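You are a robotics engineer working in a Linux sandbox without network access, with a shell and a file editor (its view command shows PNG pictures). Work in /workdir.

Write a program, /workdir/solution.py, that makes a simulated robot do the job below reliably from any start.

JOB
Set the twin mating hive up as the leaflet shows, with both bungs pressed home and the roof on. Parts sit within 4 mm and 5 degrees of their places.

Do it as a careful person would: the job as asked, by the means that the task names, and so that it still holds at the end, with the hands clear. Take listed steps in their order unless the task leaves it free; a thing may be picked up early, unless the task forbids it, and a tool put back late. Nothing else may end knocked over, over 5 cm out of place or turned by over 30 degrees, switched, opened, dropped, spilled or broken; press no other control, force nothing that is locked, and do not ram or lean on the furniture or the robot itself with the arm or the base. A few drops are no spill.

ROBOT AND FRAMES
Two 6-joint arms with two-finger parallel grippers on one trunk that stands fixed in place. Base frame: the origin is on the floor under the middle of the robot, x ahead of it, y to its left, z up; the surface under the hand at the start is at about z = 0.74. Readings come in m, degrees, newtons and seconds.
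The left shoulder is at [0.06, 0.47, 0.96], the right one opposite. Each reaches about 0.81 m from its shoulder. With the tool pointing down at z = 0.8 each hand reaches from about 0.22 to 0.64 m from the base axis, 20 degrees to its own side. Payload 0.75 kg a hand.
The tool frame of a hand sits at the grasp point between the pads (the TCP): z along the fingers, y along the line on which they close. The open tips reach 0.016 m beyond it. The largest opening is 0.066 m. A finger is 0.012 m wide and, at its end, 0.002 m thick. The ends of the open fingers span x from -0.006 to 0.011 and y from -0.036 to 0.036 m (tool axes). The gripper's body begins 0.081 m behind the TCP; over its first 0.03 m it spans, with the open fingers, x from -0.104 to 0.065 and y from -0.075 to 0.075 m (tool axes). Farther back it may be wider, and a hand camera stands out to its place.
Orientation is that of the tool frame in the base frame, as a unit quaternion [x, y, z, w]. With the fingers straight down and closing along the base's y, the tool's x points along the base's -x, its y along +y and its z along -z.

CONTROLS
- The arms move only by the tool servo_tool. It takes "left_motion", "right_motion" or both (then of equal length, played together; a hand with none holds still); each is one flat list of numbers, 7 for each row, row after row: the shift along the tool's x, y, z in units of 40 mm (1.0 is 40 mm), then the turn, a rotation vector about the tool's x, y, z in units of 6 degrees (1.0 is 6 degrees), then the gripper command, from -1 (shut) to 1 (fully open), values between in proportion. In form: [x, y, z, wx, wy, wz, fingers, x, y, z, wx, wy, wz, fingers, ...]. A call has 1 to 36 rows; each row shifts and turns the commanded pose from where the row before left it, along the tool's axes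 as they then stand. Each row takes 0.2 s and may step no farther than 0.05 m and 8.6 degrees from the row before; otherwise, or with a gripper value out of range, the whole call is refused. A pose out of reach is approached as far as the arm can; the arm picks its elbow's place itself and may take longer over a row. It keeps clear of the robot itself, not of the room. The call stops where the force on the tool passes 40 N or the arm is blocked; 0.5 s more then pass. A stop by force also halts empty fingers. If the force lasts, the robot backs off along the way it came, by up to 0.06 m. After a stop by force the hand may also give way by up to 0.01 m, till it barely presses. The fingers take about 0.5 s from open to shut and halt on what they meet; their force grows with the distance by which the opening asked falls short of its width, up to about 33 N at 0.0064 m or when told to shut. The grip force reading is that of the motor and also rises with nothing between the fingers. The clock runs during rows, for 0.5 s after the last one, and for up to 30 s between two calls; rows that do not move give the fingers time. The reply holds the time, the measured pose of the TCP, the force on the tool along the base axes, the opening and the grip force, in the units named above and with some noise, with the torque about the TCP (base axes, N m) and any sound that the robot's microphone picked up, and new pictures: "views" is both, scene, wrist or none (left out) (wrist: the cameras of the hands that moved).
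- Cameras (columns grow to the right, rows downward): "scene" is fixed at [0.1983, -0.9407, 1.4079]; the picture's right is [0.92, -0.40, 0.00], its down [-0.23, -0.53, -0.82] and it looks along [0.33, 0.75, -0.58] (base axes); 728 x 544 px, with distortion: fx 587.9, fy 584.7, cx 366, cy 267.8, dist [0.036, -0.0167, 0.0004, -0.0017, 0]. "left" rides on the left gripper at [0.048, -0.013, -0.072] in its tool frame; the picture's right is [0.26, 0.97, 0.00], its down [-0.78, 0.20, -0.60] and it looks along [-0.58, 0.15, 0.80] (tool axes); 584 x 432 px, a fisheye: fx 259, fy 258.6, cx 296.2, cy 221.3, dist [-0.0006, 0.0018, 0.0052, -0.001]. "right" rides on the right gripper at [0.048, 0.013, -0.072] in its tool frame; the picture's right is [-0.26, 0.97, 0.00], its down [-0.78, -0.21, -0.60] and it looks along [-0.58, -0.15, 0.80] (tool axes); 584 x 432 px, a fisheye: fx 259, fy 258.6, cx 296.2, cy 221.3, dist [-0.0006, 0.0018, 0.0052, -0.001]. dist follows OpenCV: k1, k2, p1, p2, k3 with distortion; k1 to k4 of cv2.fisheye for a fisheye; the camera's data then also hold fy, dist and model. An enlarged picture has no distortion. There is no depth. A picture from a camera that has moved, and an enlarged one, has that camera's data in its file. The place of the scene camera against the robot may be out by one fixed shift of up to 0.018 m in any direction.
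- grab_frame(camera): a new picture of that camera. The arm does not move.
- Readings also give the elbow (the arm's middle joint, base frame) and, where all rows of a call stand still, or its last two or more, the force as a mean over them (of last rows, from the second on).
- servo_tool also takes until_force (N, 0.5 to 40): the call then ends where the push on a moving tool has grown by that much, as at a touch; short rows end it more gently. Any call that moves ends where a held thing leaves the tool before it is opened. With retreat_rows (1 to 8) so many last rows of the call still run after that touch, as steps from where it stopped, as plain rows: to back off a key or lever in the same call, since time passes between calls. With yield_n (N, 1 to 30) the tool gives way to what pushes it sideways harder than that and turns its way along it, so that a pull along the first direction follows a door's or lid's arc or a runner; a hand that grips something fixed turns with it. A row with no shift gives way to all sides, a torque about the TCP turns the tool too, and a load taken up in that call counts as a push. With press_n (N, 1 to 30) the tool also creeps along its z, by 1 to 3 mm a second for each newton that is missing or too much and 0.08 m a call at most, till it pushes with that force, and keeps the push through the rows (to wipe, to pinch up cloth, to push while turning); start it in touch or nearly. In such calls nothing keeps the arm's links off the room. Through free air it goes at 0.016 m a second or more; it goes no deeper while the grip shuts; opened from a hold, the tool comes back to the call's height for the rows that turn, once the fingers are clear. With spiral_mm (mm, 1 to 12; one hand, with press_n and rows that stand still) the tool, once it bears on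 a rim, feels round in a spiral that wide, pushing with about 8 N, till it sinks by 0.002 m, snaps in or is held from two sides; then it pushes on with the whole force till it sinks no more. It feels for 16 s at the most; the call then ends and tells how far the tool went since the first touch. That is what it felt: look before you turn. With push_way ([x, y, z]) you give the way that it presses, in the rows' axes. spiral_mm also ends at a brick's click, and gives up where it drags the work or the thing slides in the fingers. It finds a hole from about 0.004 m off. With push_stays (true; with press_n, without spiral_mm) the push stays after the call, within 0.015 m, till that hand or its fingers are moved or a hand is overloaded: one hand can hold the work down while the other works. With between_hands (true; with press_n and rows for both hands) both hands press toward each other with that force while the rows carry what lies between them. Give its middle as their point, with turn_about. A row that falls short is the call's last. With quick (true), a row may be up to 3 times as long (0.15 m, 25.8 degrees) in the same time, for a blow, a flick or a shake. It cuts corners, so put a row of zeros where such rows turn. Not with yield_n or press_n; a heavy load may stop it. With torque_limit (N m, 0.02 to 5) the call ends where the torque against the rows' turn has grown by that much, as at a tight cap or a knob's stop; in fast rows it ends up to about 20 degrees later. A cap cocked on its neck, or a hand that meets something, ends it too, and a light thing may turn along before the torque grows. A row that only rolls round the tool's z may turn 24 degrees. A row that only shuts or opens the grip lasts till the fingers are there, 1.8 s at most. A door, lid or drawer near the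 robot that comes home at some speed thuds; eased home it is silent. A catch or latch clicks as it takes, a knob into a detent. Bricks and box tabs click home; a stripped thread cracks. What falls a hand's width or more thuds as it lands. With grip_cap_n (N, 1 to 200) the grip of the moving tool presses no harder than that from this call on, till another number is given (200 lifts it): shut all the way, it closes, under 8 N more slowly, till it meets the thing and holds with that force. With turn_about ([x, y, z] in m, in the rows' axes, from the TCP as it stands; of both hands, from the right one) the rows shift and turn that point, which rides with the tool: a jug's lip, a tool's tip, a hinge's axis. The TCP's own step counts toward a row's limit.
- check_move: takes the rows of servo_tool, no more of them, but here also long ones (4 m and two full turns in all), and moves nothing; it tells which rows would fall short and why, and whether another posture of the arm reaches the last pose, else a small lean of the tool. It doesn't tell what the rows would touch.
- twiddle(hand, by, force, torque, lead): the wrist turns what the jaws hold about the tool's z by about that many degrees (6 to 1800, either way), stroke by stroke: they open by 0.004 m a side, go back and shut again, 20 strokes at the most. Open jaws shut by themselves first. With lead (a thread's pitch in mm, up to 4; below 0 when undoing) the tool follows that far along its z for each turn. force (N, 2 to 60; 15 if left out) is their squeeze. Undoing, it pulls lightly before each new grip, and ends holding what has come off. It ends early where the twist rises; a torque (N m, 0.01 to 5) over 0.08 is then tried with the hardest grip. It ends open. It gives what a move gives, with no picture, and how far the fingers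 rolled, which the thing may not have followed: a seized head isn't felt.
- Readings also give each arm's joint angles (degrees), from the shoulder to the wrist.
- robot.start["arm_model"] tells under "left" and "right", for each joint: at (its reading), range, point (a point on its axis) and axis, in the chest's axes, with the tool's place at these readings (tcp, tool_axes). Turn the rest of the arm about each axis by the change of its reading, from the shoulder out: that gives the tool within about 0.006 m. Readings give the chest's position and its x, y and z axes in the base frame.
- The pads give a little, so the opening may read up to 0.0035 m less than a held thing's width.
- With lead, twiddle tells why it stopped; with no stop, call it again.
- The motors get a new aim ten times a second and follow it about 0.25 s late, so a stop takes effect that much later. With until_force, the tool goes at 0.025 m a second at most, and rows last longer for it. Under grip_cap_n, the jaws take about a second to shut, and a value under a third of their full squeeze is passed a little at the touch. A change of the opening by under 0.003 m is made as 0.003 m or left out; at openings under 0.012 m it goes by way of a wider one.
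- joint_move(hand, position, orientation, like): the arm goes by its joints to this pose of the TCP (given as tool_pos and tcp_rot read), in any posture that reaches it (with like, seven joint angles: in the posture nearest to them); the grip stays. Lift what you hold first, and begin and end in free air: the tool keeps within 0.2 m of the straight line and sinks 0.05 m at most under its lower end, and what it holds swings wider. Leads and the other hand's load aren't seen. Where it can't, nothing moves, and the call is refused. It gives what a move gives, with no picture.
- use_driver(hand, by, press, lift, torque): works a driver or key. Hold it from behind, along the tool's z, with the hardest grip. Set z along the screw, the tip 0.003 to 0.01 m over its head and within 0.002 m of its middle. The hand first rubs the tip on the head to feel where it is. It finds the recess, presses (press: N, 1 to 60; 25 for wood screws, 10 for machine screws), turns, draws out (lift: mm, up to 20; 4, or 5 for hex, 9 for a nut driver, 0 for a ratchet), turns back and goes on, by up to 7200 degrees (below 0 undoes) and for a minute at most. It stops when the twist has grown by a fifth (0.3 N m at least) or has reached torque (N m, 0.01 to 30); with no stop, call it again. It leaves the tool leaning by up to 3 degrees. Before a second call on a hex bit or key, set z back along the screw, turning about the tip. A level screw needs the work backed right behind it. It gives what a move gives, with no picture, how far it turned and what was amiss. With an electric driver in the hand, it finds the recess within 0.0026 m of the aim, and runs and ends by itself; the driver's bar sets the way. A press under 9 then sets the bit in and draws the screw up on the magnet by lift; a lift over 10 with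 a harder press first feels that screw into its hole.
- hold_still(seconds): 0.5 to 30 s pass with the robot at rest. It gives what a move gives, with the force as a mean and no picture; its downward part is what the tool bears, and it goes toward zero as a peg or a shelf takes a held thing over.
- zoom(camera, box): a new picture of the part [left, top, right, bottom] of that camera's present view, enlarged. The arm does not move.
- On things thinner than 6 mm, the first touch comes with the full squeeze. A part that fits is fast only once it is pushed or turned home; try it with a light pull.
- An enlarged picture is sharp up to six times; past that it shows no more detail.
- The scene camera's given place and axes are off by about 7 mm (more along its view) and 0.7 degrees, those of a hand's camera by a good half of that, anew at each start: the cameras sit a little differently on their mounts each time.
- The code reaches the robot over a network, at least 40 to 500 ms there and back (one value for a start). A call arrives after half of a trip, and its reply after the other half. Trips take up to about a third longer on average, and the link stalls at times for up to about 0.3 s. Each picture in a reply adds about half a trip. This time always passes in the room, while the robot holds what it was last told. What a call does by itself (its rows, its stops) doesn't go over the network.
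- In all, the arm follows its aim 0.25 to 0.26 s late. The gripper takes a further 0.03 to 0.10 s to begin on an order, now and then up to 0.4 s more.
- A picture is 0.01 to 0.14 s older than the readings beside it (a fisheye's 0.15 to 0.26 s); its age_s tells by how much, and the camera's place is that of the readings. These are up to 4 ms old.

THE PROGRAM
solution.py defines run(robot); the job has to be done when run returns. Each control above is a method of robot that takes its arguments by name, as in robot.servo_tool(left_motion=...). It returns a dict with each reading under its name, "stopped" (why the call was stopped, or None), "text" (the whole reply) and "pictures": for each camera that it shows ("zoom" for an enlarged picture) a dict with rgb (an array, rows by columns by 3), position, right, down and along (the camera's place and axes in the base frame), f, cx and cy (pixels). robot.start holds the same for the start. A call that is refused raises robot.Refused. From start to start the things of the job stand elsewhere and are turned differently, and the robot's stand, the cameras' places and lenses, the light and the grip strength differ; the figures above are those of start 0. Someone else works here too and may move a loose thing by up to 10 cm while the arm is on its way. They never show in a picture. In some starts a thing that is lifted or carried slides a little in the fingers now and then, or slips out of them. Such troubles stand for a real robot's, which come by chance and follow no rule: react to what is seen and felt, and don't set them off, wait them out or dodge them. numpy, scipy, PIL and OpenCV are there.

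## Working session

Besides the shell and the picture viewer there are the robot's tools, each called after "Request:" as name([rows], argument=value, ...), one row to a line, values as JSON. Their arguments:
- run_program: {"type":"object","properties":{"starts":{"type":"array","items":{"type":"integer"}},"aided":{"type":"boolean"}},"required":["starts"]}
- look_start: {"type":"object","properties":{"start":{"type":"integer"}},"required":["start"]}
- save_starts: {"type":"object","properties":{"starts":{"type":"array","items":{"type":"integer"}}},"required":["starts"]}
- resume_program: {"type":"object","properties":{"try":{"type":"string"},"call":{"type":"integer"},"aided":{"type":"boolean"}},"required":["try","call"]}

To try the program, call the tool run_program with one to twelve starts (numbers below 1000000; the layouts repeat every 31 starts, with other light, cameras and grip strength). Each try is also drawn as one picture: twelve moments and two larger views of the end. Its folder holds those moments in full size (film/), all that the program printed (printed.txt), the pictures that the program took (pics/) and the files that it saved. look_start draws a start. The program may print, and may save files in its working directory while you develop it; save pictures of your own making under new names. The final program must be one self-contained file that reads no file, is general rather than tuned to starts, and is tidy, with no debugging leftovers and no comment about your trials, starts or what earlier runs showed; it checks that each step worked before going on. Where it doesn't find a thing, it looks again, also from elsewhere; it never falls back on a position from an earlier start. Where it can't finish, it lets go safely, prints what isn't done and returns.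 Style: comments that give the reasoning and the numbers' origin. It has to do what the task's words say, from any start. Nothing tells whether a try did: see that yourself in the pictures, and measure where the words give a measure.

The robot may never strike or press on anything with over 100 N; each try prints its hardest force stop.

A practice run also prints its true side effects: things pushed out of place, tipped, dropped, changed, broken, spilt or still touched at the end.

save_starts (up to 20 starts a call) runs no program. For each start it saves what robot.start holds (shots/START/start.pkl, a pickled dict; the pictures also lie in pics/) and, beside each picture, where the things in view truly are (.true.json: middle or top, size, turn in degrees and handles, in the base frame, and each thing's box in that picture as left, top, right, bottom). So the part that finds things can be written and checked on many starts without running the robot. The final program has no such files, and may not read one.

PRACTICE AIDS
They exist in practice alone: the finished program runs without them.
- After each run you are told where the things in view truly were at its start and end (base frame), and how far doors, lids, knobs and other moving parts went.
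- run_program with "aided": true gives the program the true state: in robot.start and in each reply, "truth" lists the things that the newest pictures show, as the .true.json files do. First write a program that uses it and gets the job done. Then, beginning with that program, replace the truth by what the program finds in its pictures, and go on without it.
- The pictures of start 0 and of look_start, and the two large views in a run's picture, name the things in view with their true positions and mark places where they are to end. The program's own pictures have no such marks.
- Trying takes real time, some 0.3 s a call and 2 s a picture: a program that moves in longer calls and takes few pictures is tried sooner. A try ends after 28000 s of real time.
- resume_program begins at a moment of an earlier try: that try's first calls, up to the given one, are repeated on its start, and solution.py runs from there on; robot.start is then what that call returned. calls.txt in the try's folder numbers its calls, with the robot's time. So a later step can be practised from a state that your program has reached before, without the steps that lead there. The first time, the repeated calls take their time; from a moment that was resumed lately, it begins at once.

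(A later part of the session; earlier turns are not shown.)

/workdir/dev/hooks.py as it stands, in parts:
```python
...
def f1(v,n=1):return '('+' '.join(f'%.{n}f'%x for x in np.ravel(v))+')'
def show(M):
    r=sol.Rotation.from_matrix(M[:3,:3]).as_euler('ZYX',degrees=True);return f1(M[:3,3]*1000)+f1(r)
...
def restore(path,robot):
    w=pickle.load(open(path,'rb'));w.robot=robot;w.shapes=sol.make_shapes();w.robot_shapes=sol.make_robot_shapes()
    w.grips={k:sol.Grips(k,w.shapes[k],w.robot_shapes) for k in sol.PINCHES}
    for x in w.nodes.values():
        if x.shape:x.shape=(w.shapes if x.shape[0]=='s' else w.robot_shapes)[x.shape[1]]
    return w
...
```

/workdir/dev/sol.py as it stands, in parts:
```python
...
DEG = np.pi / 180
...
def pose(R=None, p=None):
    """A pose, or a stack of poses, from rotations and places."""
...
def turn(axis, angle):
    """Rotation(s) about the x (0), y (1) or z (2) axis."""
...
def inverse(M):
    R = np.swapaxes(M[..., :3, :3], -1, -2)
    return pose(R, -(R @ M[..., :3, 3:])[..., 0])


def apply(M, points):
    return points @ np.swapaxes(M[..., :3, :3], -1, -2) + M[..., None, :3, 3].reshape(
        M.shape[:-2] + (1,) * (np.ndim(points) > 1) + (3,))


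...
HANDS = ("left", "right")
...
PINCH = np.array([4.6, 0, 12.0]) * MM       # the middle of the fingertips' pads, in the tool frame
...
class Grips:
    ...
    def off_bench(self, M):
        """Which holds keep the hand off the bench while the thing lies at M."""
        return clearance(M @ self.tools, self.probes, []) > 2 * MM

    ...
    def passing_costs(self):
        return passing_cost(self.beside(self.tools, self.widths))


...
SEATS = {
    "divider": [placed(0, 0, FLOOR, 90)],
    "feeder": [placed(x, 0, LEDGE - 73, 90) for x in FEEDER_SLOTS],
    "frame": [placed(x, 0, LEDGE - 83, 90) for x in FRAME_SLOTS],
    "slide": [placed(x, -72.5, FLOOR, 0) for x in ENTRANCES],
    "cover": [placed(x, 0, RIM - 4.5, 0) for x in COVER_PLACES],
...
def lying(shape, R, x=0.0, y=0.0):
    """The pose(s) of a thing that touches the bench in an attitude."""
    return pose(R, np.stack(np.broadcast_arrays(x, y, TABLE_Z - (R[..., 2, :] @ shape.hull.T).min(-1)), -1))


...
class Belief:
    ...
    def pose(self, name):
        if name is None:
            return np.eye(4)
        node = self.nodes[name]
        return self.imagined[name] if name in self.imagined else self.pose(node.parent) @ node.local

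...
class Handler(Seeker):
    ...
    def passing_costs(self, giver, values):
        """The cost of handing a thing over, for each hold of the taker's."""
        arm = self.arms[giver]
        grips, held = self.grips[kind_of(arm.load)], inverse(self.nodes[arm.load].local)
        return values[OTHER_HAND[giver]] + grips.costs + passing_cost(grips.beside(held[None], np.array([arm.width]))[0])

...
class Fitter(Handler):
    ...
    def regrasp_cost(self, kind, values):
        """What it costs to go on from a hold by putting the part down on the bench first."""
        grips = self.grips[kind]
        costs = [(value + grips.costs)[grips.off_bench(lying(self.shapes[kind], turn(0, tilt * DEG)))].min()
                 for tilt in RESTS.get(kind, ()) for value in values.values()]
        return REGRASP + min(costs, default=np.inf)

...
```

```bash
cd /workdir && cat src/88_siting.py; cat dev/hooks.py | head -120
```

```text
# ---------------------------------------------------------------------------------------------
# Siting the hive.  Where it stands, the arms may not reach all its seats, above all when its front
# faces away.  It is too heavy for one hand to lift, so it is drawn over the bench by a wall.
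# ---------------------------------------------------------------------------------------------

SITE_STEP, SITE_TURN = 0.015, 7.5 * DEG
BERTH = 0.012           # the moving hive keeps this far from other things
MOVING, CLEARING = 40, 10       # the costs of moving the hive at all, and of each thing put aside for that


class Siter(Fitter):
    def fixed(self):
        return [name for name in self.around("hive") if name not in (*self.loose(), *self.seated)]

    def taking_costs(self, hand, name, names):
        grips = self.grips[kind_of(name)]
        return grips.costs + self.rate(hand, self.pose(name) @ grips.tools, grips.widths + 0.01, self.lift_for(name), names)

    def entry_costs(self, kind):
        """For each hand and hold: about what it costs to get a part of a kind into it."""
        grips, name = self.grips[kind], next(name for name in self.unseated() if kind_of(name) == kind)
        costs = {hand: self.taking_costs(hand, name, []) for hand in HANDS}
        if kind in RESTS:
            costs = {hand: np.minimum(cost, REGRASP + grips.costs) for hand, cost in costs.items()}
        for _ in range(2):
            costs = {hand: np.minimum(costs[hand], (grips.passing_costs + costs[OTHER_HAND[hand]]).min(1) + grips.costs)
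                     for hand in HANDS}
        return costs

    def building_costs(self, sites):
        """About what it costs to fill all seats, for each of a stack of the hive's poses."""
        total, floor = np.zeros(len(sites)), lying(self.shapes["hive"], np.eye(3))
        parts = [(self.shapes["hive"], floor)]
        for kind, seats in SEATS.items():
            parts += [(self.shapes[kind], floor @ seat) for seat in seats]
            if sum(kind_of(name) == kind for name in self.seated) == len(seats):
                continue
            grips, entry = self.grips[kind], self.entry_costs(kind)
            usable = grips.fit & grips.off_bench(lying(self.shapes[kind], np.eye(3)))
            probes = self.hand_probes(grips.widths[usable].max() + SETTING_ROOM)
            for index, seat in enumerate(seats, len(parts) - len(seats)):
                tools = (seat @ likenesses(kind)[:2 - (kind == "bung"), None] @ grips.tools[usable]).reshape(-1, 4, 4)
                free = clearance(floor @ shift(z=DROP[kind]) @ tools, probes, parts[:index] + parts[index + 1:]) > -MM
                if kind == "bung":
                    # Upright fingers reach 0.56 m from the shoulder; to press on a bung they had better not lean much.
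                    far = np.min([np.linalg.norm(((sites @ seat)[:, :3, 3] - shoulder(hand))[:, :2], axis=1) for hand in HANDS], axis=0)
                    total += (np.maximum(far - 0.56, 0) / 0.045) ** 2
                best = np.full(len(sites), np.inf)
                for hand in HANDS:
                    entries = np.resize(entry[hand][usable], len(tools))
                    holds = np.flatnonzero(free & np.isfinite(entries))
                    holds = holds[::1 + len(holds) // 90]
                    open_sites = np.flatnonzero(np.isfinite(total))
                    poses = sites[open_sites, None] @ tools[holds]
                    # An arm near the end of its reach is coarse, and the hive may yet shift a little.
                    cost = strain(solve(poses, hand))
                    near = np.isfinite(cost)
                    cost[near] = np.maximum(cost[near], strain(solve(shift(z=HOVER[kind]) @ poses[near], hand)))
                    cost = np.where(cost < 2.1, 2 * cost + entries[holds], np.inf)
                    if kind == "slide":
                        near = np.isfinite(cost)
                        cost[near] += np.where(clearance(poses[near], grips.probes[::3], self.solids(self.fixed())) > 0.01, 0, np.inf)
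                    best[open_sites] = np.minimum(best[open_sites], cost.min(1, initial=np.inf))
                total += best
        return total

    def access_gaps(self, name, prints):
        """For footprints of the hive: the room that they leave for a hand that takes a thing or, failing that, touches it."""
        grips = self.grips[kind_of(name)]
        tools = np.vstack([self.pose(name) @ grips.tools[self.taking_costs(hand, name, self.fixed()) < 8] for hand in HANDS])
        if not len(tools):
            tools = pose(p=self.middle(name) + 0.01 * UP) @ leaning(self.rng, 5000) @ pose(p=-FINGERTIP)
            tools = np.vstack([tools[self.rate(hand, tools, 0, 0.02, self.fixed()) < 8] for hand in HANDS])
        hands = apply(tools[::1 + len(tools) // 20], grips.probes[:, :3])
        gaps = [ground_gap(prints, footprint(points[points[:, 2] < TABLE_Z + (RIM + 20) * MM])) for points in hands]
        return np.max(gaps, axis=0) if gaps else np.ones(len(prints))

    def plan_site(self):
        """The hive's poses on its way to the best site; for each loose thing in that way, how soon it is."""
        M, hull = self.pose("hive"), self.shapes["hive"].hull
        steps = np.stack(np.meshgrid(np.arange(-16, 7), np.arange(-16, 17), np.arange(48), indexing="ij"), -1)
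        cells = np.arange(steps.size // 3).reshape(steps.shape[:3])
        start, steps = cells[16, 16, 0], steps.reshape(-1, 3)
        sites = standing(*(M[:2, 3] + SITE_STEP * steps[:, :2]).T, TABLE_Z, yaw_of(M) + SITE_TURN * steps[:, 2])
        prints = (footprint(hull @ np.swapaxes(sites[:48, :3, :3], 1, 2))[steps[:, 2]]
                  + sites[:, :3, 3].astype(np.float32) @ COMPASS.T)

        def too_near(gaps):
            return gaps < min(BERTH, gaps[start] - MM)

        gaps = [self.bench_gap(prints)] + [ground_gap(prints, self.footprint(name)) for name in self.fixed()]
        barred = np.any([too_near(gap) for gap in gaps], axis=0) | (abs(steps[:, :2] - [-5, 0]) >= [11, 16]).any(1)
        tight = sum((np.maximum(2.5 * BERTH - gap, 0) / BERTH) ** 2 for gap in gaps) / 3
        loose = self.loose()
        covers = np.array([too_near(ground_gap(prints, self.footprint(name))) for name in loose])
        prices = np.array([CLEARING if np.isfinite(self.plan_taking(name, None, self.loose(name)).cost) else 15 * CLEARING
                           for name in loose])
        sources, targets, weights = [], [], []
        for move in itertools.product((-1, 0, 1), repeat=3):
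            a, b = cells.ravel(), np.roll(cells, move, (0, 1, 2)).ravel()
            a, b = a[~barred[a] & ~barred[b]], b[~barred[a] & ~barred[b]]
            sources.append(a)
            targets.append(b)
            weights.append(0.3 * np.linalg.norm(move) + tight[b] + prices @ (covers[:, b] & ~covers[:, a]))
        graph = csr_matrix((np.concatenate(weights), (np.concatenate(sources), np.concatenate(targets))), (cells.size,) * 2)
        distances, previous = dijkstra(graph, indices=start, return_predecessors=True)

        ends = np.flatnonzero(np.isfinite(distances) & (steps % 2 == 0).all(1))
        shuts_in = np.array([self.access_gaps(name, prints[ends]) < 0.005 for name in loose]) & ~covers[:, ends]
        costs = distances[ends] + MOVING * (ends != start) + self.building_costs(sites[ends]) + prices @ shuts_in
        if not np.isfinite(costs.min()):
            raise Trouble("there is no site at which the hive can be built")
        path = [ends[np.argmin(costs)]]
        while path[0] != start:
            path.insert(0, previous[path[0]])
        blockers = {name: np.argmax(covered) if covered.any() else len(path) for name, covered, shut
                    in zip(loose, covers[:, path], shuts_in[:, np.argmin(costs)]) if covered.any() or shut}
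        return sites[path], blockers

    def move_hive(self):
        """Does the next thing to get the hive to a good site; False if it is there."""
        path, blockers = self.plan_site()
        if len(path) == 1:
            return False
        self.keep_clear = list(footprint(apply(path, self.shapes["hive"].hull)) + BERTH)
        plans = [plan for plan in map(self.plan_clearing, blockers) if np.isfinite(plan.cost)]
        if plans:
            self.pick_up(min(plans, key=lambda plan: plan.cost))
        else:
            self.drag(path[:min(blockers.values(), default=len(path))])
        return True

    def drag(self, path):
        """Draws the hive along a path, as far as one hold will do."""
        grips, plans = self.grips["hive"], []
        for hand in HANDS:
            holds, angles = np.arange(len(grips.tools)), solve(path[0] @ grips.tools, hand)
            # Fingers that lean along the wall have a longer hold on it, to turn it by.
            worst = grips.costs + 2 * abs(grips.tools[:, 2, 2] + 0.75)
            for count, M in enumerate(path):
                with self.imagining({"hive": M}):
                    cost = self.rate(hand, M @ grips.tools[holds], 0.03, 0, self.around("hive"))
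                now = solve(M @ grips.tools[holds], hand)
                good = (cost < 6) & (abs(now - angles).max(1) < 35 * DEG)
                holds, angles, worst = holds[good], now[good], worst[good] + cost[good] / len(path)
                if not len(holds):
                    break
                plans.append((worst.min() - 1.5 * count, count, hand, holds[np.argmin(worst)]))
        _, count, hand, grip = min(plans, default=(0, 0, None, None))
        if not count:
            raise Trouble("no hand can move the hive")
        self.rest(OTHER_HAND[hand])
        self.reach_for(hand, "hive", grips.tools[grip], grips.widths[grip])
        self.grip(hand, "hive", grip)
        self.haul(hand, path[1:count + 1])
        self.glide(hand, self.pose(hand), afresh=True)
        self.let_go(hand)
        self.inspect(hand, "hive")

    def haul(self, hand, path):
        """The hive trails the hand by some degrees, so the hand's camera corrects its lead as it goes."""
        node = self.nodes["hive"]
        for index, M in enumerate(path):
            for _ in range(3):
                self.glide(hand, M @ inverse(node.local), SLOW, node.local[:3, 3])
                if index % 2 == 0 or index == len(path) - 1:
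                    self.loosen("hive", spread(1.5, 1.5))
                    self.check_load(hand)
                distance, angle = gap(self.pose("hive"), M)
                if distance < BERTH and angle < 6 * DEG:
                    break
            else:
                raise Trouble("the hive does not follow the hand")
"""dev: recording robot and replay"""
import pickle,time,numpy as np,cv2,os
class Recorder:
    def __init__(s,robot):
        s._r=robot;s.Refused=robot.Refused;s.start=robot.start;s.n=0;s.f=open('calls.pkl','wb');s.last=robot.start;s.truth=robot.start.get('truth')
        s._dump(('start',{},robot.start))
    def _dump(s,rec):
        m,k,r=rec;r=dict(r)
        if r.get('pictures'):r['pictures']={c:{**p,'rgb':cv2.imencode('.png',p['rgb'],[cv2.IMWRITE_PNG_COMPRESSION,1])[1]} for c,p in r['pictures'].items()}
        pickle.dump((m,k,r),s.f);s.f.flush()
    def __getattr__(s,m):
        def call(**k):
            r=getattr(s._r,m)(**k);s.n+=1;s._dump((m,k,r));s.last=r
            for key in r:
                if not(key in('stopped','text','t','truth','pictures') or key.startswith(('left','right','chest')) or 'times;' in key) or 'out of reach' in key:log(f'  NOTE #{s.n} {key}: {r[key]}')
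            if r.get('stopped'):log(f'  STOP #{s.n}',r['stopped'])
            if r.get('truth'):s.truth=r['truth']
            return r
        return call
def records(run):
    f=open(f'/workdir/runs/{run}/calls.pkl','rb');out=[]
    while True:
        try:out.append(pickle.load(f))
        except (EOFError,pickle.UnpicklingError):return out
def decode(r):
    r=dict(r)
    if r.get('pictures'):r['pictures']={c:{**p,'rgb':cv2.imdecode(p['rgb'],1)} for c,p in r['pictures'].items()}
    return r
class End(BaseException):pass
class Replay:
    class Refused(Exception):pass
    def __init__(s,run,stop=None):
        s.recs=records(run);s.start=s.last=decode(s.recs[0][2]);s.n=0;s.stop=stop;s.truth=s.start.get('truth')
    def __getattr__(s,m):
        def call(**k):
            if s.n+1>=len(s.recs) or s.n==s.stop:raise End('end')
            name,kk,r=s.recs[s.n+1]
            if name!=m or kk.get('camera')!=k.get('camera'):raise End(f'diverged at {s.n+1}: {name} vs {m}')
            s.n+=1;s.last=decode(r)
            if r.get('truth'):s.truth=r['truth']
            return s.last
        return call

# ---- logging
import sol
LOG=[None];T0=time.time()
def log(*a):
    if LOG[0] is None:LOG[0]=open('log.txt','w')
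    print(*a,file=LOG[0],flush=True)
def f1(v,n=1):return '('+' '.join(f'%.{n}f'%x for x in np.ravel(v))+')'
def show(M):
    r=sol.Rotation.from_matrix(M[:3,:3]).as_euler('ZYX',degrees=True);return f1(M[:3,3]*1000)+f1(r)
def wrap_method(cls,name,after):
    f=getattr(cls,name)
    def g(self,*a,**k):
        r=f(self,*a,**k);after(self,r,*a,**k);return r
    setattr(cls,name,g)
def truth_error(w,name):
    """believed minus true centre (mm) and yaw"""
    NM={'hive':'twin mating hive','divider':'divider','frame':'mini frame','feeder':'mini feeder','cover':'inner cover','roof':'mating hive roof','slide':'queen guard slide','bung':'cork bung'}
    k=sol.kind_of(name);T=[t for t in getattr(w.robot,'truth',None) or [] if t['name']==NM.get(k)]
    if not T:return ''
    M=w.pose(name);c=sol.apply(M,w.shapes[k].centre);t=min(T,key=lambda t:np.linalg.norm(c-t['centre']))
    y=np.degrees(sol.yaw_of(M))-t['yaw'];y=(y+180)%360-180 if k in('hive','slide') else (y+90)%180-90
    return 'err'+f1((c-t['centre'])*1000,0)+('' if k=='bung' else ' yaw%.0f'%y)+' tilt%.0f/%d'%(np.degrees(np.arccos(min(1,M[2,2]))),t['tilt'])
def install():
    def found(s,r,kind,*a,**k):log(f'   find #{s.world.robot.n} {s.picture.camera} f{s.picture.f:.0f} {kind}:',*['[s%.2f f%.2f m%.2f n%d %s]'%(m.support,m.filled,m.merit,m.count,f1(m.found[:2,3]*1000,0)) for m in r[:3]])
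    wrap_method(sol.Search,'find',found)
    def entered(s,r,name,*a):log(f' enter {name}',show(s.pose(name)),truth_error(s,name))
    wrap_method(sol.Looker,'enter',entered)
    def matched(s,r,pic,name,extra=0):s.__dict__.setdefault('_m',[]).append(r);s._m=s._m[-3:]
    wrap_method(sol.World,'match',matched)
    f=sol.Looker.track
    def track(s,pic,name):
        s._m=[];cam=pic.camera+' camera';A=s.relative(name,cam)[0];r=f(s,pic,name)
        if s._m[0].count>=25:
            d=sol.difference(A,s.relative(name,cam)[0])
            log(f'   track #{s.robot.n} {pic.camera} {name} {r}',*['s%.2f/%.2f n%d'%(m.support,m.score,m.count) for m in s._m],'d',f1(d[:3]*1000),f1(np.degrees(d[3:])))
        return r
    sol.Looker.track=track

# ---- step logging and checkpoints
def trace_call(cls,name,before=None,after=None):
    f=getattr(cls,name)
    def g(s,*a,**k):
        if before:log(before(s,*a,**k))
        r=f(s,*a,**k)
        if after:log(after(s,r,*a,**k))
        return r
    setattr(cls,name,g)
def seat_off(w,name):
    k=sol.kind_of(name)
    if k not in sol.SEATS or 'hive' not in w.things or name not in w.things:return ''
    seats=[sol.Seat('hive',S@L) for S in sol.SEATS[k] for L in sol.likenesses(k)[:2]] if k!='bung' else [sol.Seat(n,sol.shift(z=.004)) for n in w.seated if 'cover' in n]
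    if not seats:return ''
    o,b=min(((w.off_seat(name,S),S.base) for S in seats),key=lambda o:np.linalg.norm(o[0][0][:2])+.05*np.linalg.norm(o[0][1]))
    sd=np.sqrt(np.diag(w.doubt(name,b)))
    return 'off'+f1(o[0]*1000)+f1(np.degrees(o[1]))+' sd'+f1(sd[:3]*1000)+f1(np.degrees(sd[3:]))
def true_off(w,name):
    NM={'divider':'divider','frame':'mini frame','feeder':'mini feeder','cover':'inner cover','roof':'mating hive roof','slide':'queen guard slide','bung':'cork bung'}
    k=sol.kind_of(name);tr=getattr(w.robot,'truth',None) or [];hv=[t for t in tr if t['name']=='twin mating hive'];T=[t for t in tr if t['name']==NM[k]]
    if not hv or not T:return ''
    hv=hv[0];Rz=sol.turn(2,np.radians(hv['yaw']));o=np.array(hv['centre'])+Rz@[0,.010,0];o[2]=.74
    d,t=min((((np.array(t['centre'])-o)@Rz-sol.apply(S,w.shapes[k].centre),t) for t in T for S in sol.SEATS[k]),key=lambda e:np.linalg.norm(e[0]))
    return f1(d*1000,0)+'t%d'%t['tilt']
def checkpoint(w,tag):
    r=w.robot;w.robot=None;keep={k:w.__dict__.pop(k) for k in('shapes','robot_shapes','grips','_m','_pic') if k in w.__dict__}
    sh={n:x.shape for n,x in w.nodes.items()};ids={id(v):('s',k) for k,v in keep['shapes'].items()}|{id(v):('r',k) for k,v in keep['robot_shapes'].items()}
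    for x in w.nodes.values():x.shape=ids.get(id(x.shape))
    os.makedirs('cp',exist_ok=True);pickle.dump(w,open(f'cp/{r.n+r.base}.pkl','wb'))
    for n,x in w.nodes.items():x.shape=sh[n]
    w.robot=r;w.__dict__.update(keep);log(f'CHECKPOINT {r.n+r.base} {tag}')
def restore(path,robot):
    w=pickle.load(open(path,'rb'));w.robot=robot;w.shapes=sol.make_shapes();w.robot_shapes=sol.make_robot_shapes()
    w.grips={k:sol.Grips(k,w.shapes[k],w.robot_shapes) for k in sol.PINCHES}
    for x in w.nodes.values():
        if x.shape:x.shape=(w.shapes if x.shape[0]=='s' else w.robot_shapes)[x.shape[1]]
    return w
Recorder.base=0;Replay.base=0
def install2():
```

```bash
cd /workdir && sed -n 120,200p dev/hooks.py; cat dev/run_short.py; cat dev/ed.py; ls runs/025_start12/cp | sort -n | tr '\n' ' '
```

```text
def install2():
    M=sol.Mover;H=sol.Handler;F=sol.Fitter
    def tl(s,h):
        a=s.arms[h];return 'q'+f1(np.degrees(a.angles),0)+' F'+f1(a.force,0)+' w%.1f'%(a.opening*1000)
    def ms(s,h,tool,point=sol.PINCH):
        o,a=s.miss(h,tool,point);return 'miss'+f1(o*1000)+' %.1f'%np.degrees(a)
    trace_call(M,'travel',after=lambda s,r,h,tool,*a,**k:f'  travel #{s.robot.n} {h} '+ms(s,h,tool)+' '+tl(s,h))
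    trace_call(M,'glide',after=lambda s,r,h,tool,pace=0,point=sol.PINCH,*a,**k:f'    glide #{s.robot.n} '+ms(s,h,tool,point)+' F'+f1(s.arms[h].force,0))
    trace_call(H,'reach_for',before=lambda s,h,n,g,wd:f'REACH #{s.robot.n} {h} {n} pinch'+f1(sol.apply(g,sol.PINCH)*1000,0)+' w%.0f'%(wd*1000)+' tilt%.0f'%np.degrees(np.arccos(-(s.pose(n)@g)[2,2]))+' '+truth_error(s,n))
    trace_call(H,'grip',after=lambda s,r,h,n,g:f' GRIP #{s.robot.n} {n} '+tl(s,h))
    trace_call(H,'let_go',before=lambda s,h,*a,**k:f' LETGO #{s.robot.n} '+tl(s,h))
    trace_call(F,'watch',after=lambda s,r,h,n,*a,**k:f'  watch #{s.robot.n} {n} '+seat_off(s,n)[:40]+' TRUE '+true_off(s,n))
    trace_call(M,'press',before=lambda s,h,*a,**k:s.__dict__.__setitem__('_p',s.pose(h)) or f'    press{a} sway{"sway" in k}',after=lambda s,r,h,*a,**k:f'      #{s.robot.n} moved'+f1((s.pose(h)-s._p)[:3,3]*1000)+' F'+f1(s.arms[h].force,0)+(' '+seat_off(s,s.arms[h].load)[:40] if s.arms[h].load else ''))
    trace_call(F,'check_seat',after=lambda s,r,n,*a:f' CHECK #{s.robot.n} {n} '+seat_off(s,n)+' TRUE '+true_off(s,n))
    trace_call(F,'check_seat',before=lambda s,n,*a:f'  (before check '+seat_off(s,n)[:40])
    trace_call(F,'vote',after=lambda s,r,p,n,seat:f'   vote #{s.robot.n} {p.camera} {n} {r} '+' '.join('s%.2f/%.2f n%d'%(m.support,m.score,m.count) for m in s._m))
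    trace_call(F,'audit',after=lambda s,r,k:f'AUDIT #{s.robot.n} {k} {s.unchecked}')
    trace_call(M,'nudge',before=lambda s,h,o:f'   nudge {h} '+f1(o*1000,0))
    trace_call(sol.Seeker,'close_up',after=lambda s,r,n:f'CLOSEUP #{s.robot.n} {n} {r}')
    trace_call(F,'set_in',before=lambda s,h,n,seat:f'SET {h} {n} '+f1(seat.local[:3,3]*1000,0)+' t=%.0f'%s.robot.last.get('t',0))
    trace_call(H,'put_down',before=lambda s,h,*a:f'PUTDOWN {h} {s.arms[h].load}')
    trace_call(H,'draw_out',before=lambda s,n:f'DRAWOUT {n}')
    trace_call(H,'touch_down',before=lambda s,h,n,t:f' TOUCH {h} {n} tilt%.0f'%np.degrees(np.arccos(-(s.pose(n)@t)[2,2]))+f1(sol.apply(t,sol.FINGERTIP)*1000))
    trace_call(sol.Looker,'lose',before=lambda s,n:f' LOSE #{s.robot.n} {n} '+truth_error(s,n))
    trace_call(sol.Seeker,'seek',before=lambda s,w,*a:f'SEEK {w}')
    trace_call(sol.Siter,'plan_site',after=lambda s,r:f'SITE {len(r[0])} from '+show(r[0][0])+' to '+show(r[0][-1])+f' {r[1]}')
    trace_call(sol.Siter,'haul',before=lambda s,h,p:f'HAUL {h} {len(p)}',after=lambda s,r,h,p:' hauled '+show(s.pose('hive'))+truth_error(s,'hive'))
    trace_call(sol.Builder,'refit',after=lambda s,r,h:f' REFIT {r}')
    trace_call(H,'put_down_blind',before=lambda s,h:f'BLIND {h}')
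    f=sol.Builder.step
    def step(s):
        checkpoint(s,'step  real %.0f cpu %.0f'%(time.time()-T0,time.process_time()))
        try:return f(s)
        except (sol.Trouble,s.robot.Refused) as e:log(f'TROUBLE #{s.robot.n} {e}');raise
        except Exception:
            import traceback;log('CRASH',traceback.format_exc());raise
    sol.Builder.step=step
    trace_call(H,'pass_on',before=lambda s,h,*a:f'PASS from {h}')
    trace_call(sol.Looker,'weigh_front',after=lambda s,r,p:f'   front {s.front_odds:.0f} '+truth_error(s,'hive'))
VIEWF=[None]
def install3():
    def dump(s,pic):
        if VIEWF[0] is None:VIEWF[0]=open('views.pkl','wb')
        pickle.dump(dict(n=s.robot.n,cam=pic.camera,V=s.pose(pic.camera+' camera'),things={n:s.pose(n) for n in s.things},hands={h:(s.pose(h),a.opening) for h,a in s.arms.items()}),VIEWF[0]);VIEWF[0].flush()
    def shot(s,r,*a,**k):s._pic=r
    wrap_method(sol.World,'shoot',shot)
    wrap_method(sol.Looker,'look',lambda s,r,*a,**k:dump(s,s.__dict__.pop('_pic')))
    wrap_method(sol.Fitter,'vote',lambda s,r,*a,**k:dump(s,s.__dict__.pop('_pic')));wrap_method(sol.Fitter,'audit',lambda s,r,*a,**k:dump(s,s.__dict__.pop('_pic')))
    wrap_method(sol.Looker,'discover',lambda s,r,*a,**k:s.__dict__.pop('_pic',None))
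def views(run):
    f=open(f'/workdir/runs/{run}/views.pkl','rb');R=records(run);out={}
    while True:
        try:v=pickle.load(f)
        except (EOFError,pickle.UnpicklingError):return out
        v['rec']=R[v['n']][2];out[v['n']]=v
import os;os.environ['OMP_NUM_THREADS']='1'
import sys;sys.path.insert(0,'/workdir/dev')
from sol import *
from hooks import *
import sol,resource
def run(robot):
    for k in('divider','feeder','frame'):sol.SEATS.pop(k)
    install();install2();install3();sol.run(Recorder(robot));log('END real %.0f cpu %.0f MEM'%(time.time()-T0,time.process_time()),resource.getrusage(0).ru_maxrss/1e3)
def sub(f,a,b):
    f='/workdir/src/'+f if '/' not in f else f
    s=open(f).read();assert s.count(a)==1,(f,s.count(a),a);open(f,'w').write(s.replace(a,b))
def between(f,a,b,new):
    f='/workdir/src/'+f if '/' not in f else f
    s=open(f).read();i=s.index(a);j=s.index(b,i+1) if b else len(s);open(f,'w').write(s[:i]+new+s[j:])
30.pkl 31.pkl 42.pkl 51.pkl 60.pkl 64.pkl 75.pkl 89.pkl 108.pkl 110.pkl 123.pkl 133.pkl 145.pkl 154.pkl 165.pkl 175.pkl 186.pkl 195.pkl 206.pkl 216.pkl 227.pkl 236.pkl 248.pkl 257.pkl 268.pkl 277.pkl 288.pkl 298.pkl 310.pkl 319.pkl 330.pkl 339.pkl 357.pkl 368.pkl 379.pkl 389.pkl 399.pkl 408.pkl 419.pkl 428.pkl 440.pkl 449.pkl 460.pkl 469.pkl 480.pkl 489.pkl 
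```

```bash
cd /workdir && cat src/30_arms.py src/70_motion.py
```

```text
# ---------------------------------------------------------------------------------------------
# The arms.  Lengths and ranges are those of robot.start["arm_model"]; the six angles here are
# waist, shoulder, elbow, forearm roll, wrist bend and wrist roll, with the same signs on both
# sides.  The hand's sizes come from its description and from its outline in the pictures.
# ---------------------------------------------------------------------------------------------

HANDS = ("left", "right")
SIDE = {"left": -1, "right": 1}
OTHER_HAND = {"left": "right", "right": "left"}
UPPER_ARM, FOREARM, HAND_LENGTH = np.array([0.05955, 0, 0.3]), 0.3, 0.1997
JOINT_AXES = (2, 1, 1, 2, 1, 2)
# The elbow stays clear of the stretched arm and the wrist clear of the straight one: at both the
# robot cannot follow small steps.
LOWEST, HIGHEST = np.radians([-150, -95, 28, -165, 10, -168]), np.radians([150, 68.5, 165, 165, 120, 168])
FULL_OPENING = 0.066
PINCH = np.array([4.6, 0, 12.0]) * MM       # the middle of the fingertips' pads, in the tool frame
FINGERTIP = np.array([4.6, 0, 15.5]) * MM


def shoulder(hand):
    return np.array([0.06, -0.47 * SIDE[hand], 0.96])


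def links(angles, hand):
    """The frames behind each of the six joints and, last, the tool's."""
    angles = np.asarray(angles, float)
    steps = (shoulder(hand), np.zeros(3), UPPER_ARM, FOREARM * UP, np.zeros(3), np.zeros(3))
    frames, M = [], np.eye(4)
    for joint, step in enumerate(steps):
        M = M @ pose(turn(JOINT_AXES[joint], angles[..., joint]), step)
        frames.append(M)
    return frames + [M @ shift(z=HAND_LENGTH)]


def forward(angles, hand):
    return links(angles, hand)[-1]


def solve(tool, hand):
    """Joint angles for tool poses: elbow up, wrist bent downwards.  Too far a pose gives a straight arm."""
    wrist = tool[..., :3, 3] - tool[..., :3, 2] * HAND_LENGTH - shoulder(hand)
    upper, crook = np.linalg.norm(UPPER_ARM), np.arctan2(UPPER_ARM[0], UPPER_ARM[2])
    bend = np.arccos(np.clip(((wrist ** 2).sum(-1) - upper ** 2 - FOREARM ** 2) / (2 * upper * FOREARM), -1, 1))
    waist = np.arctan2(wrist[..., 1], wrist[..., 0])
    lean = (np.arctan2(np.hypot(wrist[..., 0], wrist[..., 1]), wrist[..., 2])
            - np.arctan2(FOREARM * np.sin(bend), upper + FOREARM * np.cos(bend)) - crook)
    W = np.swapaxes(turn(2, waist) @ turn(1, lean + bend + crook), -1, -2) @ tool[..., :3, :3]
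    return np.stack([waist, lean, bend + crook, np.arctan2(W[..., 1, 2], W[..., 0, 2]),
                     np.arccos(np.clip(W[..., 2, 2], -1, 1)), np.arctan2(W[..., 2, 1], -W[..., 2, 0])], -1)


def jacobian(angles, hand):
    """The tool's small motion, in its own axes, for a small turn of each joint."""
    frames = links(angles, hand)
    back = inverse(frames[-1])
    return np.stack([adjoint(back @ M)[:, 3 + axis] for M, axis in zip(frames, JOINT_AXES)], 1)


def make_robot_shapes():
    """A finger has y = 0 at its pad and grows outwards.  Only its three measured outlines are matched."""
    a, b, c, e = np.array([(9.69, 0.25, 15.52), (-0.37, -0.11, 14.68), (-19.62, 5.12, -40), (15.5, 14.61, -15)])
    blade = [(np.array([a, b, c, e, (9, 2, 14), (-0.4, 2, 14), (-19.6, 25, -40), (17, 6, -40), (17, 25, -40)]), DARK)]
    knuckle = block(-20, 19, 6, 36, -75, -24, DARK)
    steps = block(-3, 11, 0, 5, 7, 15.5, DARK) + block(-7, 13, 0, 9, -3, 7, DARK) + block(-14, 17, 0, 18, -24, -3, DARK)
    shapes = {}
    for side in (-1, 1):
        flip = np.array([1, side, 1])
        outlines = [(p * flip, (p + (q - p) * share) * flip) for p, q, share in ((a, b, 1), (b, c, 0.7), (a, e, 0.8))]
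        shapes[side] = Shape(*([(corners * flip, paint) for corners, paint in part + knuckle] for part in (blade, steps)),
                             edges=outlines)
        # The fingers go into narrow gaps, so their tapering ends get a probe every 5 mm of each edge.
        taper = Shape([(blade[0][0] * flip, DARK)])
        near_tip = taper.points[(taper.ranks < 0.2) & (taper.points[:, 2] > -22 * MM)]
        shapes[side].probes = np.vstack([shapes[side].probes, near_tip])
    shapes["palm"] = Shape(block(-35, 35, -77, 77, -105, -75, DARK) + block(-106, -30, -25, 25, -140, -81, DARK)
                           + block(-38, 38, -38, 38, -235, -105, DARK), edges=[])
    shapes["camera"] = Shape(prism([(40, -70), (56, -66), (68, -82), (60, -100), (35, -100)], -28, 28, DARK), edges=[])
    shapes["forearm"] = Shape(block(-28, 28, -40, 40, -320, 10, DARK), edges=[])
    shapes["upper arm"] = Shape(block(-28, 28, -45, 45, 0, 325, DARK) + block(28, 80, -45, 45, 270, 325, DARK)
                                + block(-60, 60, -65, 65, -60, 50, DARK), edges=[])
    # The plate and the two pedestals, as large as check_move shows the robot to shun them.
    shapes["mount"] = Shape(block(-100, 178, -600, 600, 700, 850, DARK)
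                            + mirrored(block(-52, 172, 358, 582, 850, 935, DARK), "y"), edges=[])
    return shapes


def wrist_reach(angles):
    """How far out the wrist is from the waist's axis."""
    return (UPPER_ARM[0] * np.cos(angles[..., 1]) + UPPER_ARM[2] * np.sin(angles[..., 1])
            + FOREARM * np.sin(angles[..., 1] + angles[..., 2]))


def strain(angles, leeway=0.0):
    """How awkward postures are: 0 well inside the joints' ranges, some units near their ends, infinite beyond."""
    room = np.minimum(angles - LOWEST, HIGHEST - angles)
    cost = (np.maximum(1 - room / (18 * DEG), 0) ** 2).sum(-1) * 3
    # The wrist keeps off the arm's own pedestal.
    return np.where((room > -leeway).all(-1) & (wrist_reach(angles) > 0.17), cost, np.inf)


FAR = 0.03      # clearance beyond this is not told apart


def clearances(frames, probes, obstacles):
    """For the bench and each obstacle, and for each of a stack of poses: how far the probes stay off.

    Each probe has x, y, z and a margin of its own.
    """
    points = apply(frames, probes[:, :3]).astype(np.float32)
    rooms = [(np.minimum(points[..., 2] - TABLE_Z, FAR) - probes[:, 3]).min(-1)]
    for shape, M in obstacles:
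        local = (points - M[:3, 3].astype(np.float32)) @ M[:3, :3].astype(np.float32)
        near = ((local > shape.low - FAR) & (local < shape.high + FAR)).all(-1)
        room = np.full(near.shape, FAR, np.float32)
        room[near] = np.minimum(shape.distance(local[near]), FAR)
        rooms.append((room - probes[:, 3]).min(-1))
    return np.array(rooms)


def clearance(frames, probes, obstacles):
    return clearances(frames, probes, obstacles).min(0)


# Seen from above, a thing is told by how far it reaches in each of these directions.
COMPASS = turn(2, np.arange(144) * np.pi / 72)[:, :, 0].astype(np.float32)


def footprint(points):
    return (points.astype(np.float32) @ COMPASS.T).max(-2)


def ground_gap(a, b):
    """The gap between two footprints; negative where they overlap."""
    return -(a + np.roll(b, len(COMPASS) // 2, -1)).min(-1)


# ---------------------------------------------------------------------------------------------
# Moving.  The joints stick: each one follows only once its command has crossed a band of friction.
# The program keeps count of where in that band each command stands and crosses it when a joint
# has to turn round; what is left it takes out by the readings.
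# ---------------------------------------------------------------------------------------------

SAG = np.radians([0, 0.55, 0, 0, 0, 0])                         # reading less command in the band's middle
SMALLEST_STEP = np.radians([0.03, 0.06, 0.08, 0.3, 0.3, 0.3])     # the wrist's joints move in jerks of this size
FAST, SLOW, CREEP = 0.03, 0.012, 0.004                          # metres in one row of 0.2 s
DRAWN_IN = np.radians([0, -20, 110, 0, 70, 0])
STIFFNESS = np.array([43, 265, 227, 10, 37, 10])                # N m per radian, from pushing with the fingertips
STAND_OFF = 0.015       # a long move ends up to a centimetre off its aim, so it ends this far from all things


def take_up(slack, before, after):
    """Where the commands stand in their bands after the joints have moved."""
    # Half of each band, a little under its measure; the shoulder's grows with its load.
    band = np.radians([0.1, 0.28 + 0.92 * wrist_reach(after), 0.22, 0.1, 0.12, 0.1])
    return np.clip(slack + 2 * band * (after - before) / SMALLEST_STEP, -band, band)


class Trouble(Exception):
    """A step did not go as planned."""


class Mover(Looker):
    def __init__(self, robot):
        super().__init__(robot)
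        for arm in self.arms.values():
            arm.command, arm.slack, arm.fingers, arm.load = arm.read, np.zeros(6), 1.0, None
            arm.resting = self.resting_posture(arm.hand)

    # ---- room for the hands ----

    def hand_probes(self, opening):
        return hand_probes(self.robot_shapes, opening)

    def load_probes(self, name, held):
        points = apply(held, self.nodes[name].shape.probes)
        return np.c_[points, np.zeros(len(points))]

    def around(self, *without):
        """The things that no hand holds."""
        return [name for name in self.things if name not in (*without, *(arm.load for arm in self.arms.values()))]

    def solids(self, names):
        return [(self.nodes[name].shape, self.pose(name)) for name in names] + [(self.robot_shapes["mount"], np.eye(4))]

    def hand_bodies(self, tool, opening):
        parts = self.robot_shapes
        return ([(parts[side], tool @ shift(y=side * opening / 2)) for side in (-1, 1)]
                + [(parts["palm"], tool), (parts["camera"], tool)])

    def arm_bodies(self, hand):
        arm = self.arms[hand]
        found = self.hand_bodies(self.pose(hand), arm.opening) + [(self.robot_shapes["forearm"], links(arm.angles, hand)[3])]
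        return found + ([(self.nodes[arm.load].shape, self.pose(arm.load))] if arm.load else [])

    # ---- single calls ----

    def anchor(self, hand):
        """The robot does not tell its command, and a sum of rows drifts; in free air the readings give it."""
        arm = self.arms[hand]
        arm.command = forward(arm.angles - SAG + arm.slack, hand)

    def send(self, hand, commands, fingers=None, **options):
        """Plays commanded poses; two still rows at the end let the arm come to rest before a picture."""
        arm = self.arms[hand]
        commands = np.concatenate([[arm.command], commands, [commands[-1]] * 2])
        steps = difference(commands[:-1], commands[1:]) / np.repeat([40 * MM, 6 * DEG], 3)
        fingers = np.broadcast_to(arm.fingers if fingers is None else fingers, len(steps))
        rows, arm.fingers = np.c_[steps, fingers], fingers[-1]
        for first in range(0, len(rows), 36):
            part = rows[first:first + 36]
            reply = self.robot.servo_tool(**{f"{hand}_motion": part.ravel().tolist()}, **options)
            self.note(reply)
            arm.command = commands[first + len(part)]
            short = [key for key in reply if "out of reach" in key]
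            if reply["stopped"] or short:
                self.anchor(hand)
                raise Trouble(f"the {hand} arm stopped: {reply['stopped'] or reply[short[0]]}")
        return reply

    def play(self, hand, path, pace, afresh=False):
        """Leads the readings along a path of joint angles, starting and ending softly.

        afresh: the command's lead over the readings, as left by pressing on something, is given up.
        """
        arm = self.arms[hand]
        path = np.vstack([arm.angles, path])
        tools = forward(path, hand)
        distances, angles = gap(tools[:-1], tools[1:])
        turning = np.maximum(angles, abs(np.diff(path, axis=0)).max(1)) / (5 * DEG * np.sqrt(pace / FAST))
        rows = np.r_[0, np.cumsum(np.maximum(distances / pace, turning) + 1e-9)]
        speeds = np.arange(1.0, np.ceil(rows[-1] + min(rows[-1], 2)) + 1)
        speeds = np.minimum(np.minimum(speeds, speeds[::-1]), 3)
        done = np.cumsum(speeds) / speeds.sum()
        wanted = np.stack([np.interp(done * rows[-1], rows, joint) for joint in path.T], 1)
        lead = solve(arm.command, hand) - arm.angles - arm.slack
        commands, before = [], arm.angles
        for share, angles in zip(done, wanted):
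            arm.slack = take_up(arm.slack, before, angles)
            commands.append(angles + arm.slack + lead - afresh * share * (lead + SAG))
            before = angles
        self.send(hand, forward(np.array(commands), hand))

    def set_opening(self, hand, opening):
        self.send(hand, [self.arms[hand].command], np.clip(2 * opening / FULL_OPENING - 1, -1, 1))

    # ---- short, exact moves ----

    def glide(self, hand, tool, pace=SLOW, point=PINCH, afresh=False):
        """Takes the hand to a true pose, with a point of it going straight."""
        arm = self.arms[hand]
        goal = self.reading_for(hand, tool)
        change = solve(goal, hand) - arm.angles
        if (change + arm.angles < LOWEST - 8 * DEG).any() or (change + arm.angles > HIGHEST + 8 * DEG).any():
            raise Trouble(f"the {hand} arm cannot reach that far")
        # Wrist joints with less than a jerk to go stay put; the big joints bring the point to its place.
        change[3:][abs(change[3:]) < SMALLEST_STEP[3:]] = 0
        about = pose(p=point)
        for _ in range(2):
            angles = arm.angles + change
            slope = adjoint(inverse(about))[:3] @ jacobian(angles, hand)[:, :3]
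            change[:3] += np.linalg.solve(slope, difference(forward(angles, hand) @ about, goal @ about)[:3])
        goal = forward(arm.angles + change, hand)
        count = 2 + int(gap(arm.read, goal)[0] / 0.02 + gap(arm.read, goal)[1] / (10 * DEG))
        path = solve(blend(arm.read @ about, goal @ about, np.linspace(0, 1, count)[1:]) @ inverse(about), hand)
        self.play(hand, path, pace, afresh)

    def miss(self, hand, tool, point=PINCH):
        """How far a point of the hand lies off its place, in the base's axes, and the hand's turn off its own."""
        now = self.pose(hand)
        return apply(now, point) - apply(tool, point), gap(now, tool)[1]

    def settle(self, hand, tool, within, pace=SLOW, point=PINCH, tries=6, height=5 * MM):
        """Glides to a pose and corrects until the point is within a distance of its place.

        The shoulder's wide band of friction makes the height coarser than the rest, so a height
        that is near enough is left alone.
        """
        for attempt in range(tries + 1):
            off, angle = self.miss(hand, tool, point)
            if np.linalg.norm(off[:2]) < within and abs(off[2]) < height and angle < 0.6 * DEG + within / 0.25:
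                return True
            if attempt < tries:
                self.glide(hand, shift(z=off[2] * (abs(off[2]) < 0.7 * height)) @ tool, pace, point)
        return False

    def nudge(self, hand, offset):
        """Shifts the hand straight.  After a push the first part of the way only takes the push off."""
        goal = pose(p=offset) @ self.pose(hand)
        for _ in range(3):
            self.glide(hand, goal, afresh=True)
            self.anchor(hand)
            if self.miss(hand, goal)[0] @ unit(offset) > -6 * MM:
                return
        raise Trouble(f"the {hand} hand does not come free")

    def press(self, hand, force, rows=6, sway=None, way=-UP):
        """Lets the hand sink until it pushes with a force; sway lists shifts to go through meanwhile."""
        arm = self.arms[hand]
        before, shifts = arm.angles, np.zeros((rows, 3)) if sway is None else sway
        self.send(hand, pose(p=shifts) @ arm.command, press_n=force, push_way=(way @ arm.read[:3, :3]).tolist())
        arm.slack = take_up(arm.slack, before, arm.angles)
        self.anchor(hand)

    def bear_down(self, hand, force):
        """Pushes straight down with the fingertips.  The soft joints give way sideways, so the command goes askew."""
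        arm = self.arms[hand]
        slope = arm.read[:3, :3] @ adjoint(pose(p=-FINGERTIP))[:3] @ jacobian(arm.angles, hand)
        way = unit(slope / STIFFNESS @ slope.T @ -UP)
        # A stop by force only means that the push was firm enough.
        with contextlib.suppress(Trouble):
            self.press(hand, force * -way[2], rows=12, way=way)
        self.nudge(hand, -0.025 * way)

    # ---- long moves ----

    def ways(self, hand, start, end):
        """Joint paths between two postures, the plainest first."""
        count = 4 + int(abs(end - start).max() / (4 * DEG))
        shares = np.linspace(0, 1, count)[:, None]
        straight = start + (end - start) * shares
        # With the arm's own turn taken out, the hand can turn about one axis: a load then stays level.
        first, last = (turn(2, -angles[0]) @ forward(angles, hand)[:3, :3] for angles in (start, end))
        spin = Rotation.from_matrix(last @ first.T).as_rotvec()
        wrists = links(straight, hand)[4][:, :3, 3]
        for lift in (0, 0.04, 0.08, 0.14):
            raised = wrists + lift * np.minimum(4 * np.minimum(shares, 1 - shares), 1) * UP
            turns = [turn(2, straight[:, 0]) @ Rotation.from_rotvec(shares * vector).as_matrix() @ first
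                     for vector in (spin, spin - 2 * np.pi * unit(spin))]
            for R in turns + [forward(straight, hand)[:, :3, :3]]:
                path = solve(pose(R, raised) @ shift(z=HAND_LENGTH), hand)
                if (abs(np.diff(path, axis=0)).max() < 25 * DEG and (path > LOWEST - 8 * DEG).all()
                        and (path < HIGHEST + 8 * DEG).all()):
                    yield path
            if not lift:
                yield straight

    def surroundings(self, hand):
        """The probes of a hand and its load, and all that they have to keep clear of."""
        arm = self.arms[hand]
        probes = self.hand_probes(arm.opening)
        if arm.load:
            probes = np.vstack([probes, self.load_probes(arm.load, self.nodes[arm.load].local)])
        return probes, self.solids(self.around()) + self.arm_bodies(OTHER_HAND[hand])

    def way_out(self, hand, tool, room):
        """The shortest straight shift that gives a hand at a pose that much room, or the most there is."""
        ways = unit(np.vstack([UP, -tool[:3, 2], COMPASS[::12] + 0.4 * UP]))
        lengths = np.arange(0, 0.1, 0.008)
        offsets = ways[:, None] * lengths[:, None]
        tools = pose(p=offsets) @ tool
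        rooms = clearance(tools, *self.surroundings(hand))
        costs = lengths + 8 * np.maximum(room - rooms, 0) + 0.01 * (np.arange(len(ways)) > 1)[:, None]
        # On its way the hand must not get into anything, nor out of reach.
        barred = (rooms < min(rooms[0, 0], 3 * MM) - 1.5 * MM) | np.isinf(strain(solve(tools, hand), 7 * DEG))
        costs[:, 1:][np.cumsum(barred[:, 1:], axis=1) > 0] = np.inf
        return offsets.reshape(-1, 3)[np.argmin(costs)]

    def route(self, hand, start, end):
        """A path that is as clear of everything as its two ends allow, or None."""
        probes, obstacles = self.surroundings(hand)
        error = inverse(self.arms[hand].read) @ self.pose(hand)
        for path in self.ways(hand, start, end):
            tools = forward(path, hand) @ error
            room = clearance(tools, probes, obstacles)
            from_ends = [np.linalg.norm(tools[:, :3, 3] - tools[i, :3, 3], axis=1) / 6 + room[i] - 3 * MM for i in (0, -1)]
            if (room > np.minimum(np.minimum(*from_ends), 0.018)).all():
                return path
        return None

    def travel(self, hand, tool):
        """Takes the hand, and what it holds, through free air to near a true pose; it tends to end low."""
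        offset = self.way_out(hand, self.pose(hand), 0.6 * STAND_OFF)
        if offset.any():
            self.nudge(hand, offset)
        tool = shift(z=0.007) @ tool
        tool = pose(p=self.way_out(hand, tool, STAND_OFF)) @ tool
        start, end = self.arms[hand].angles, solve(self.reading_for(hand, tool), hand)
        path = self.route(hand, start, end)
        # Otherwise the arm draws in and rises, swings, and reaches out again.
        for height in (0.5, 1.0):
            if path is None:
                drawn = [np.r_[angles[0], angles[1:3] + height * (DRAWN_IN - angles)[1:3], angles[3:]] for angles in (start, end)]
                legs = [self.route(hand, a, b) for a, b in itertools.pairwise([start, *drawn, end])]
                path = np.vstack(legs) if all(leg is not None for leg in legs) else None
        if path is None:
            raise Trouble(f"the {hand} arm finds no free way")
        self.play(hand, path, FAST, afresh=True)
        self.anchor(hand)

    def resting_posture(self, hand):
        """The arm turned outwards, so that it hides as little of the bench from the scene camera as it can."""
        view, parts = self.pose("scene camera"), self.robot_shapes
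        spots = np.stack(np.meshgrid(np.linspace(0.24, 0.8, 20), np.linspace(-0.7, 0.6, 40), TABLE_Z), -1).reshape(-1, 3)
        rays = apply(inverse(view), spots)

        def hidden(angles):
            frames = links(angles, hand)
            bodies = [(parts["upper arm"], frames[1]), (parts["forearm"], frames[3])] + self.hand_bodies(frames[6], FULL_OPENING)
            return np.sum(trace(bodies, view, rays)[1] >= 0) + 3 * abs(angles[0])

        return min((np.radians([-SIDE[hand] * waist, lean, elbow, 0, 60, 0]) for waist in (45, 70, 90, 110, 125)
                    for lean, elbow in ((-20, 110), (15, 90), (-45, 135))), key=hidden)

    def at_rest(self, hand):
        return abs(self.arms[hand].angles - self.arms[hand].resting).max() < 12 * DEG

    def rest(self, hand):
        if not self.at_rest(hand):
            self.travel(hand, forward(self.arms[hand].resting, hand))
```

```bash
cd /workdir/dev && cat > d1.py <<'EOF'
import os;os.environ['OMP_NUM_THREADS']='1'
import sys;sys.path.insert(0,'/workdir/dev')
from sol import *
from hooks import *
import sol
for k in('divider','feeder','frame'):sol.SEATS.pop(k)
w=restore('/workdir/runs/025_start12/cp/123.pkl',None)
print(show(w.pose('hive')),w.seated.keys())
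for n in w.things: print(n,show(w.pose(n)))
values,best=w.values('slide')
print(best[0])
g=w.grips['slide']
for h in HANDS:
    v=values[h];print(h,np.isfinite(v).sum(),len(v),np.sort(v)[:10].round(1))
    for i in np.argsort(v)[:60:4]:
        T=g.tools[i];print('   ',i,v[i].round(1),g.fit[i],f1(apply(T,PINCH)*1000,0),f1(T[:3,2],2),f1(T[:3,0],2), [bool(g.off_bench(lying(w.shapes['slide'],turn(0,t*DEG)))[i]) for t in (-90,64)])
print('regrasp',w.regrasp_cost('slide',values))
p=w.passing_costs('right',values);print('passing',np.sort(p)[:5])
held=inverse(w.nodes['slide 2'].local);print(f1(apply(held,PINCH)*1000,0),f1(held[:3,2],2),f1(held[:3,0],2))
print(w.tried[-1])
EOF
python d1.py
```

```text
Traceback (most recent call last):
  File "/workdir/dev/d1.py", line 7, in <module>
    w=restore('/workdir/runs/025_start12/cp/123.pkl',None)
  File "/workdir/dev/hooks.py", line 114, in restore
    w=pickle.load(open(path,'rb'));w.robot=robot;w.shapes=sol.make_shapes();w.robot_shapes=sol.make_robot_shapes()
AttributeError: Can't get attribute 'Refused' on <module '__main__' from '/workdir/dev/d1.py'>
```

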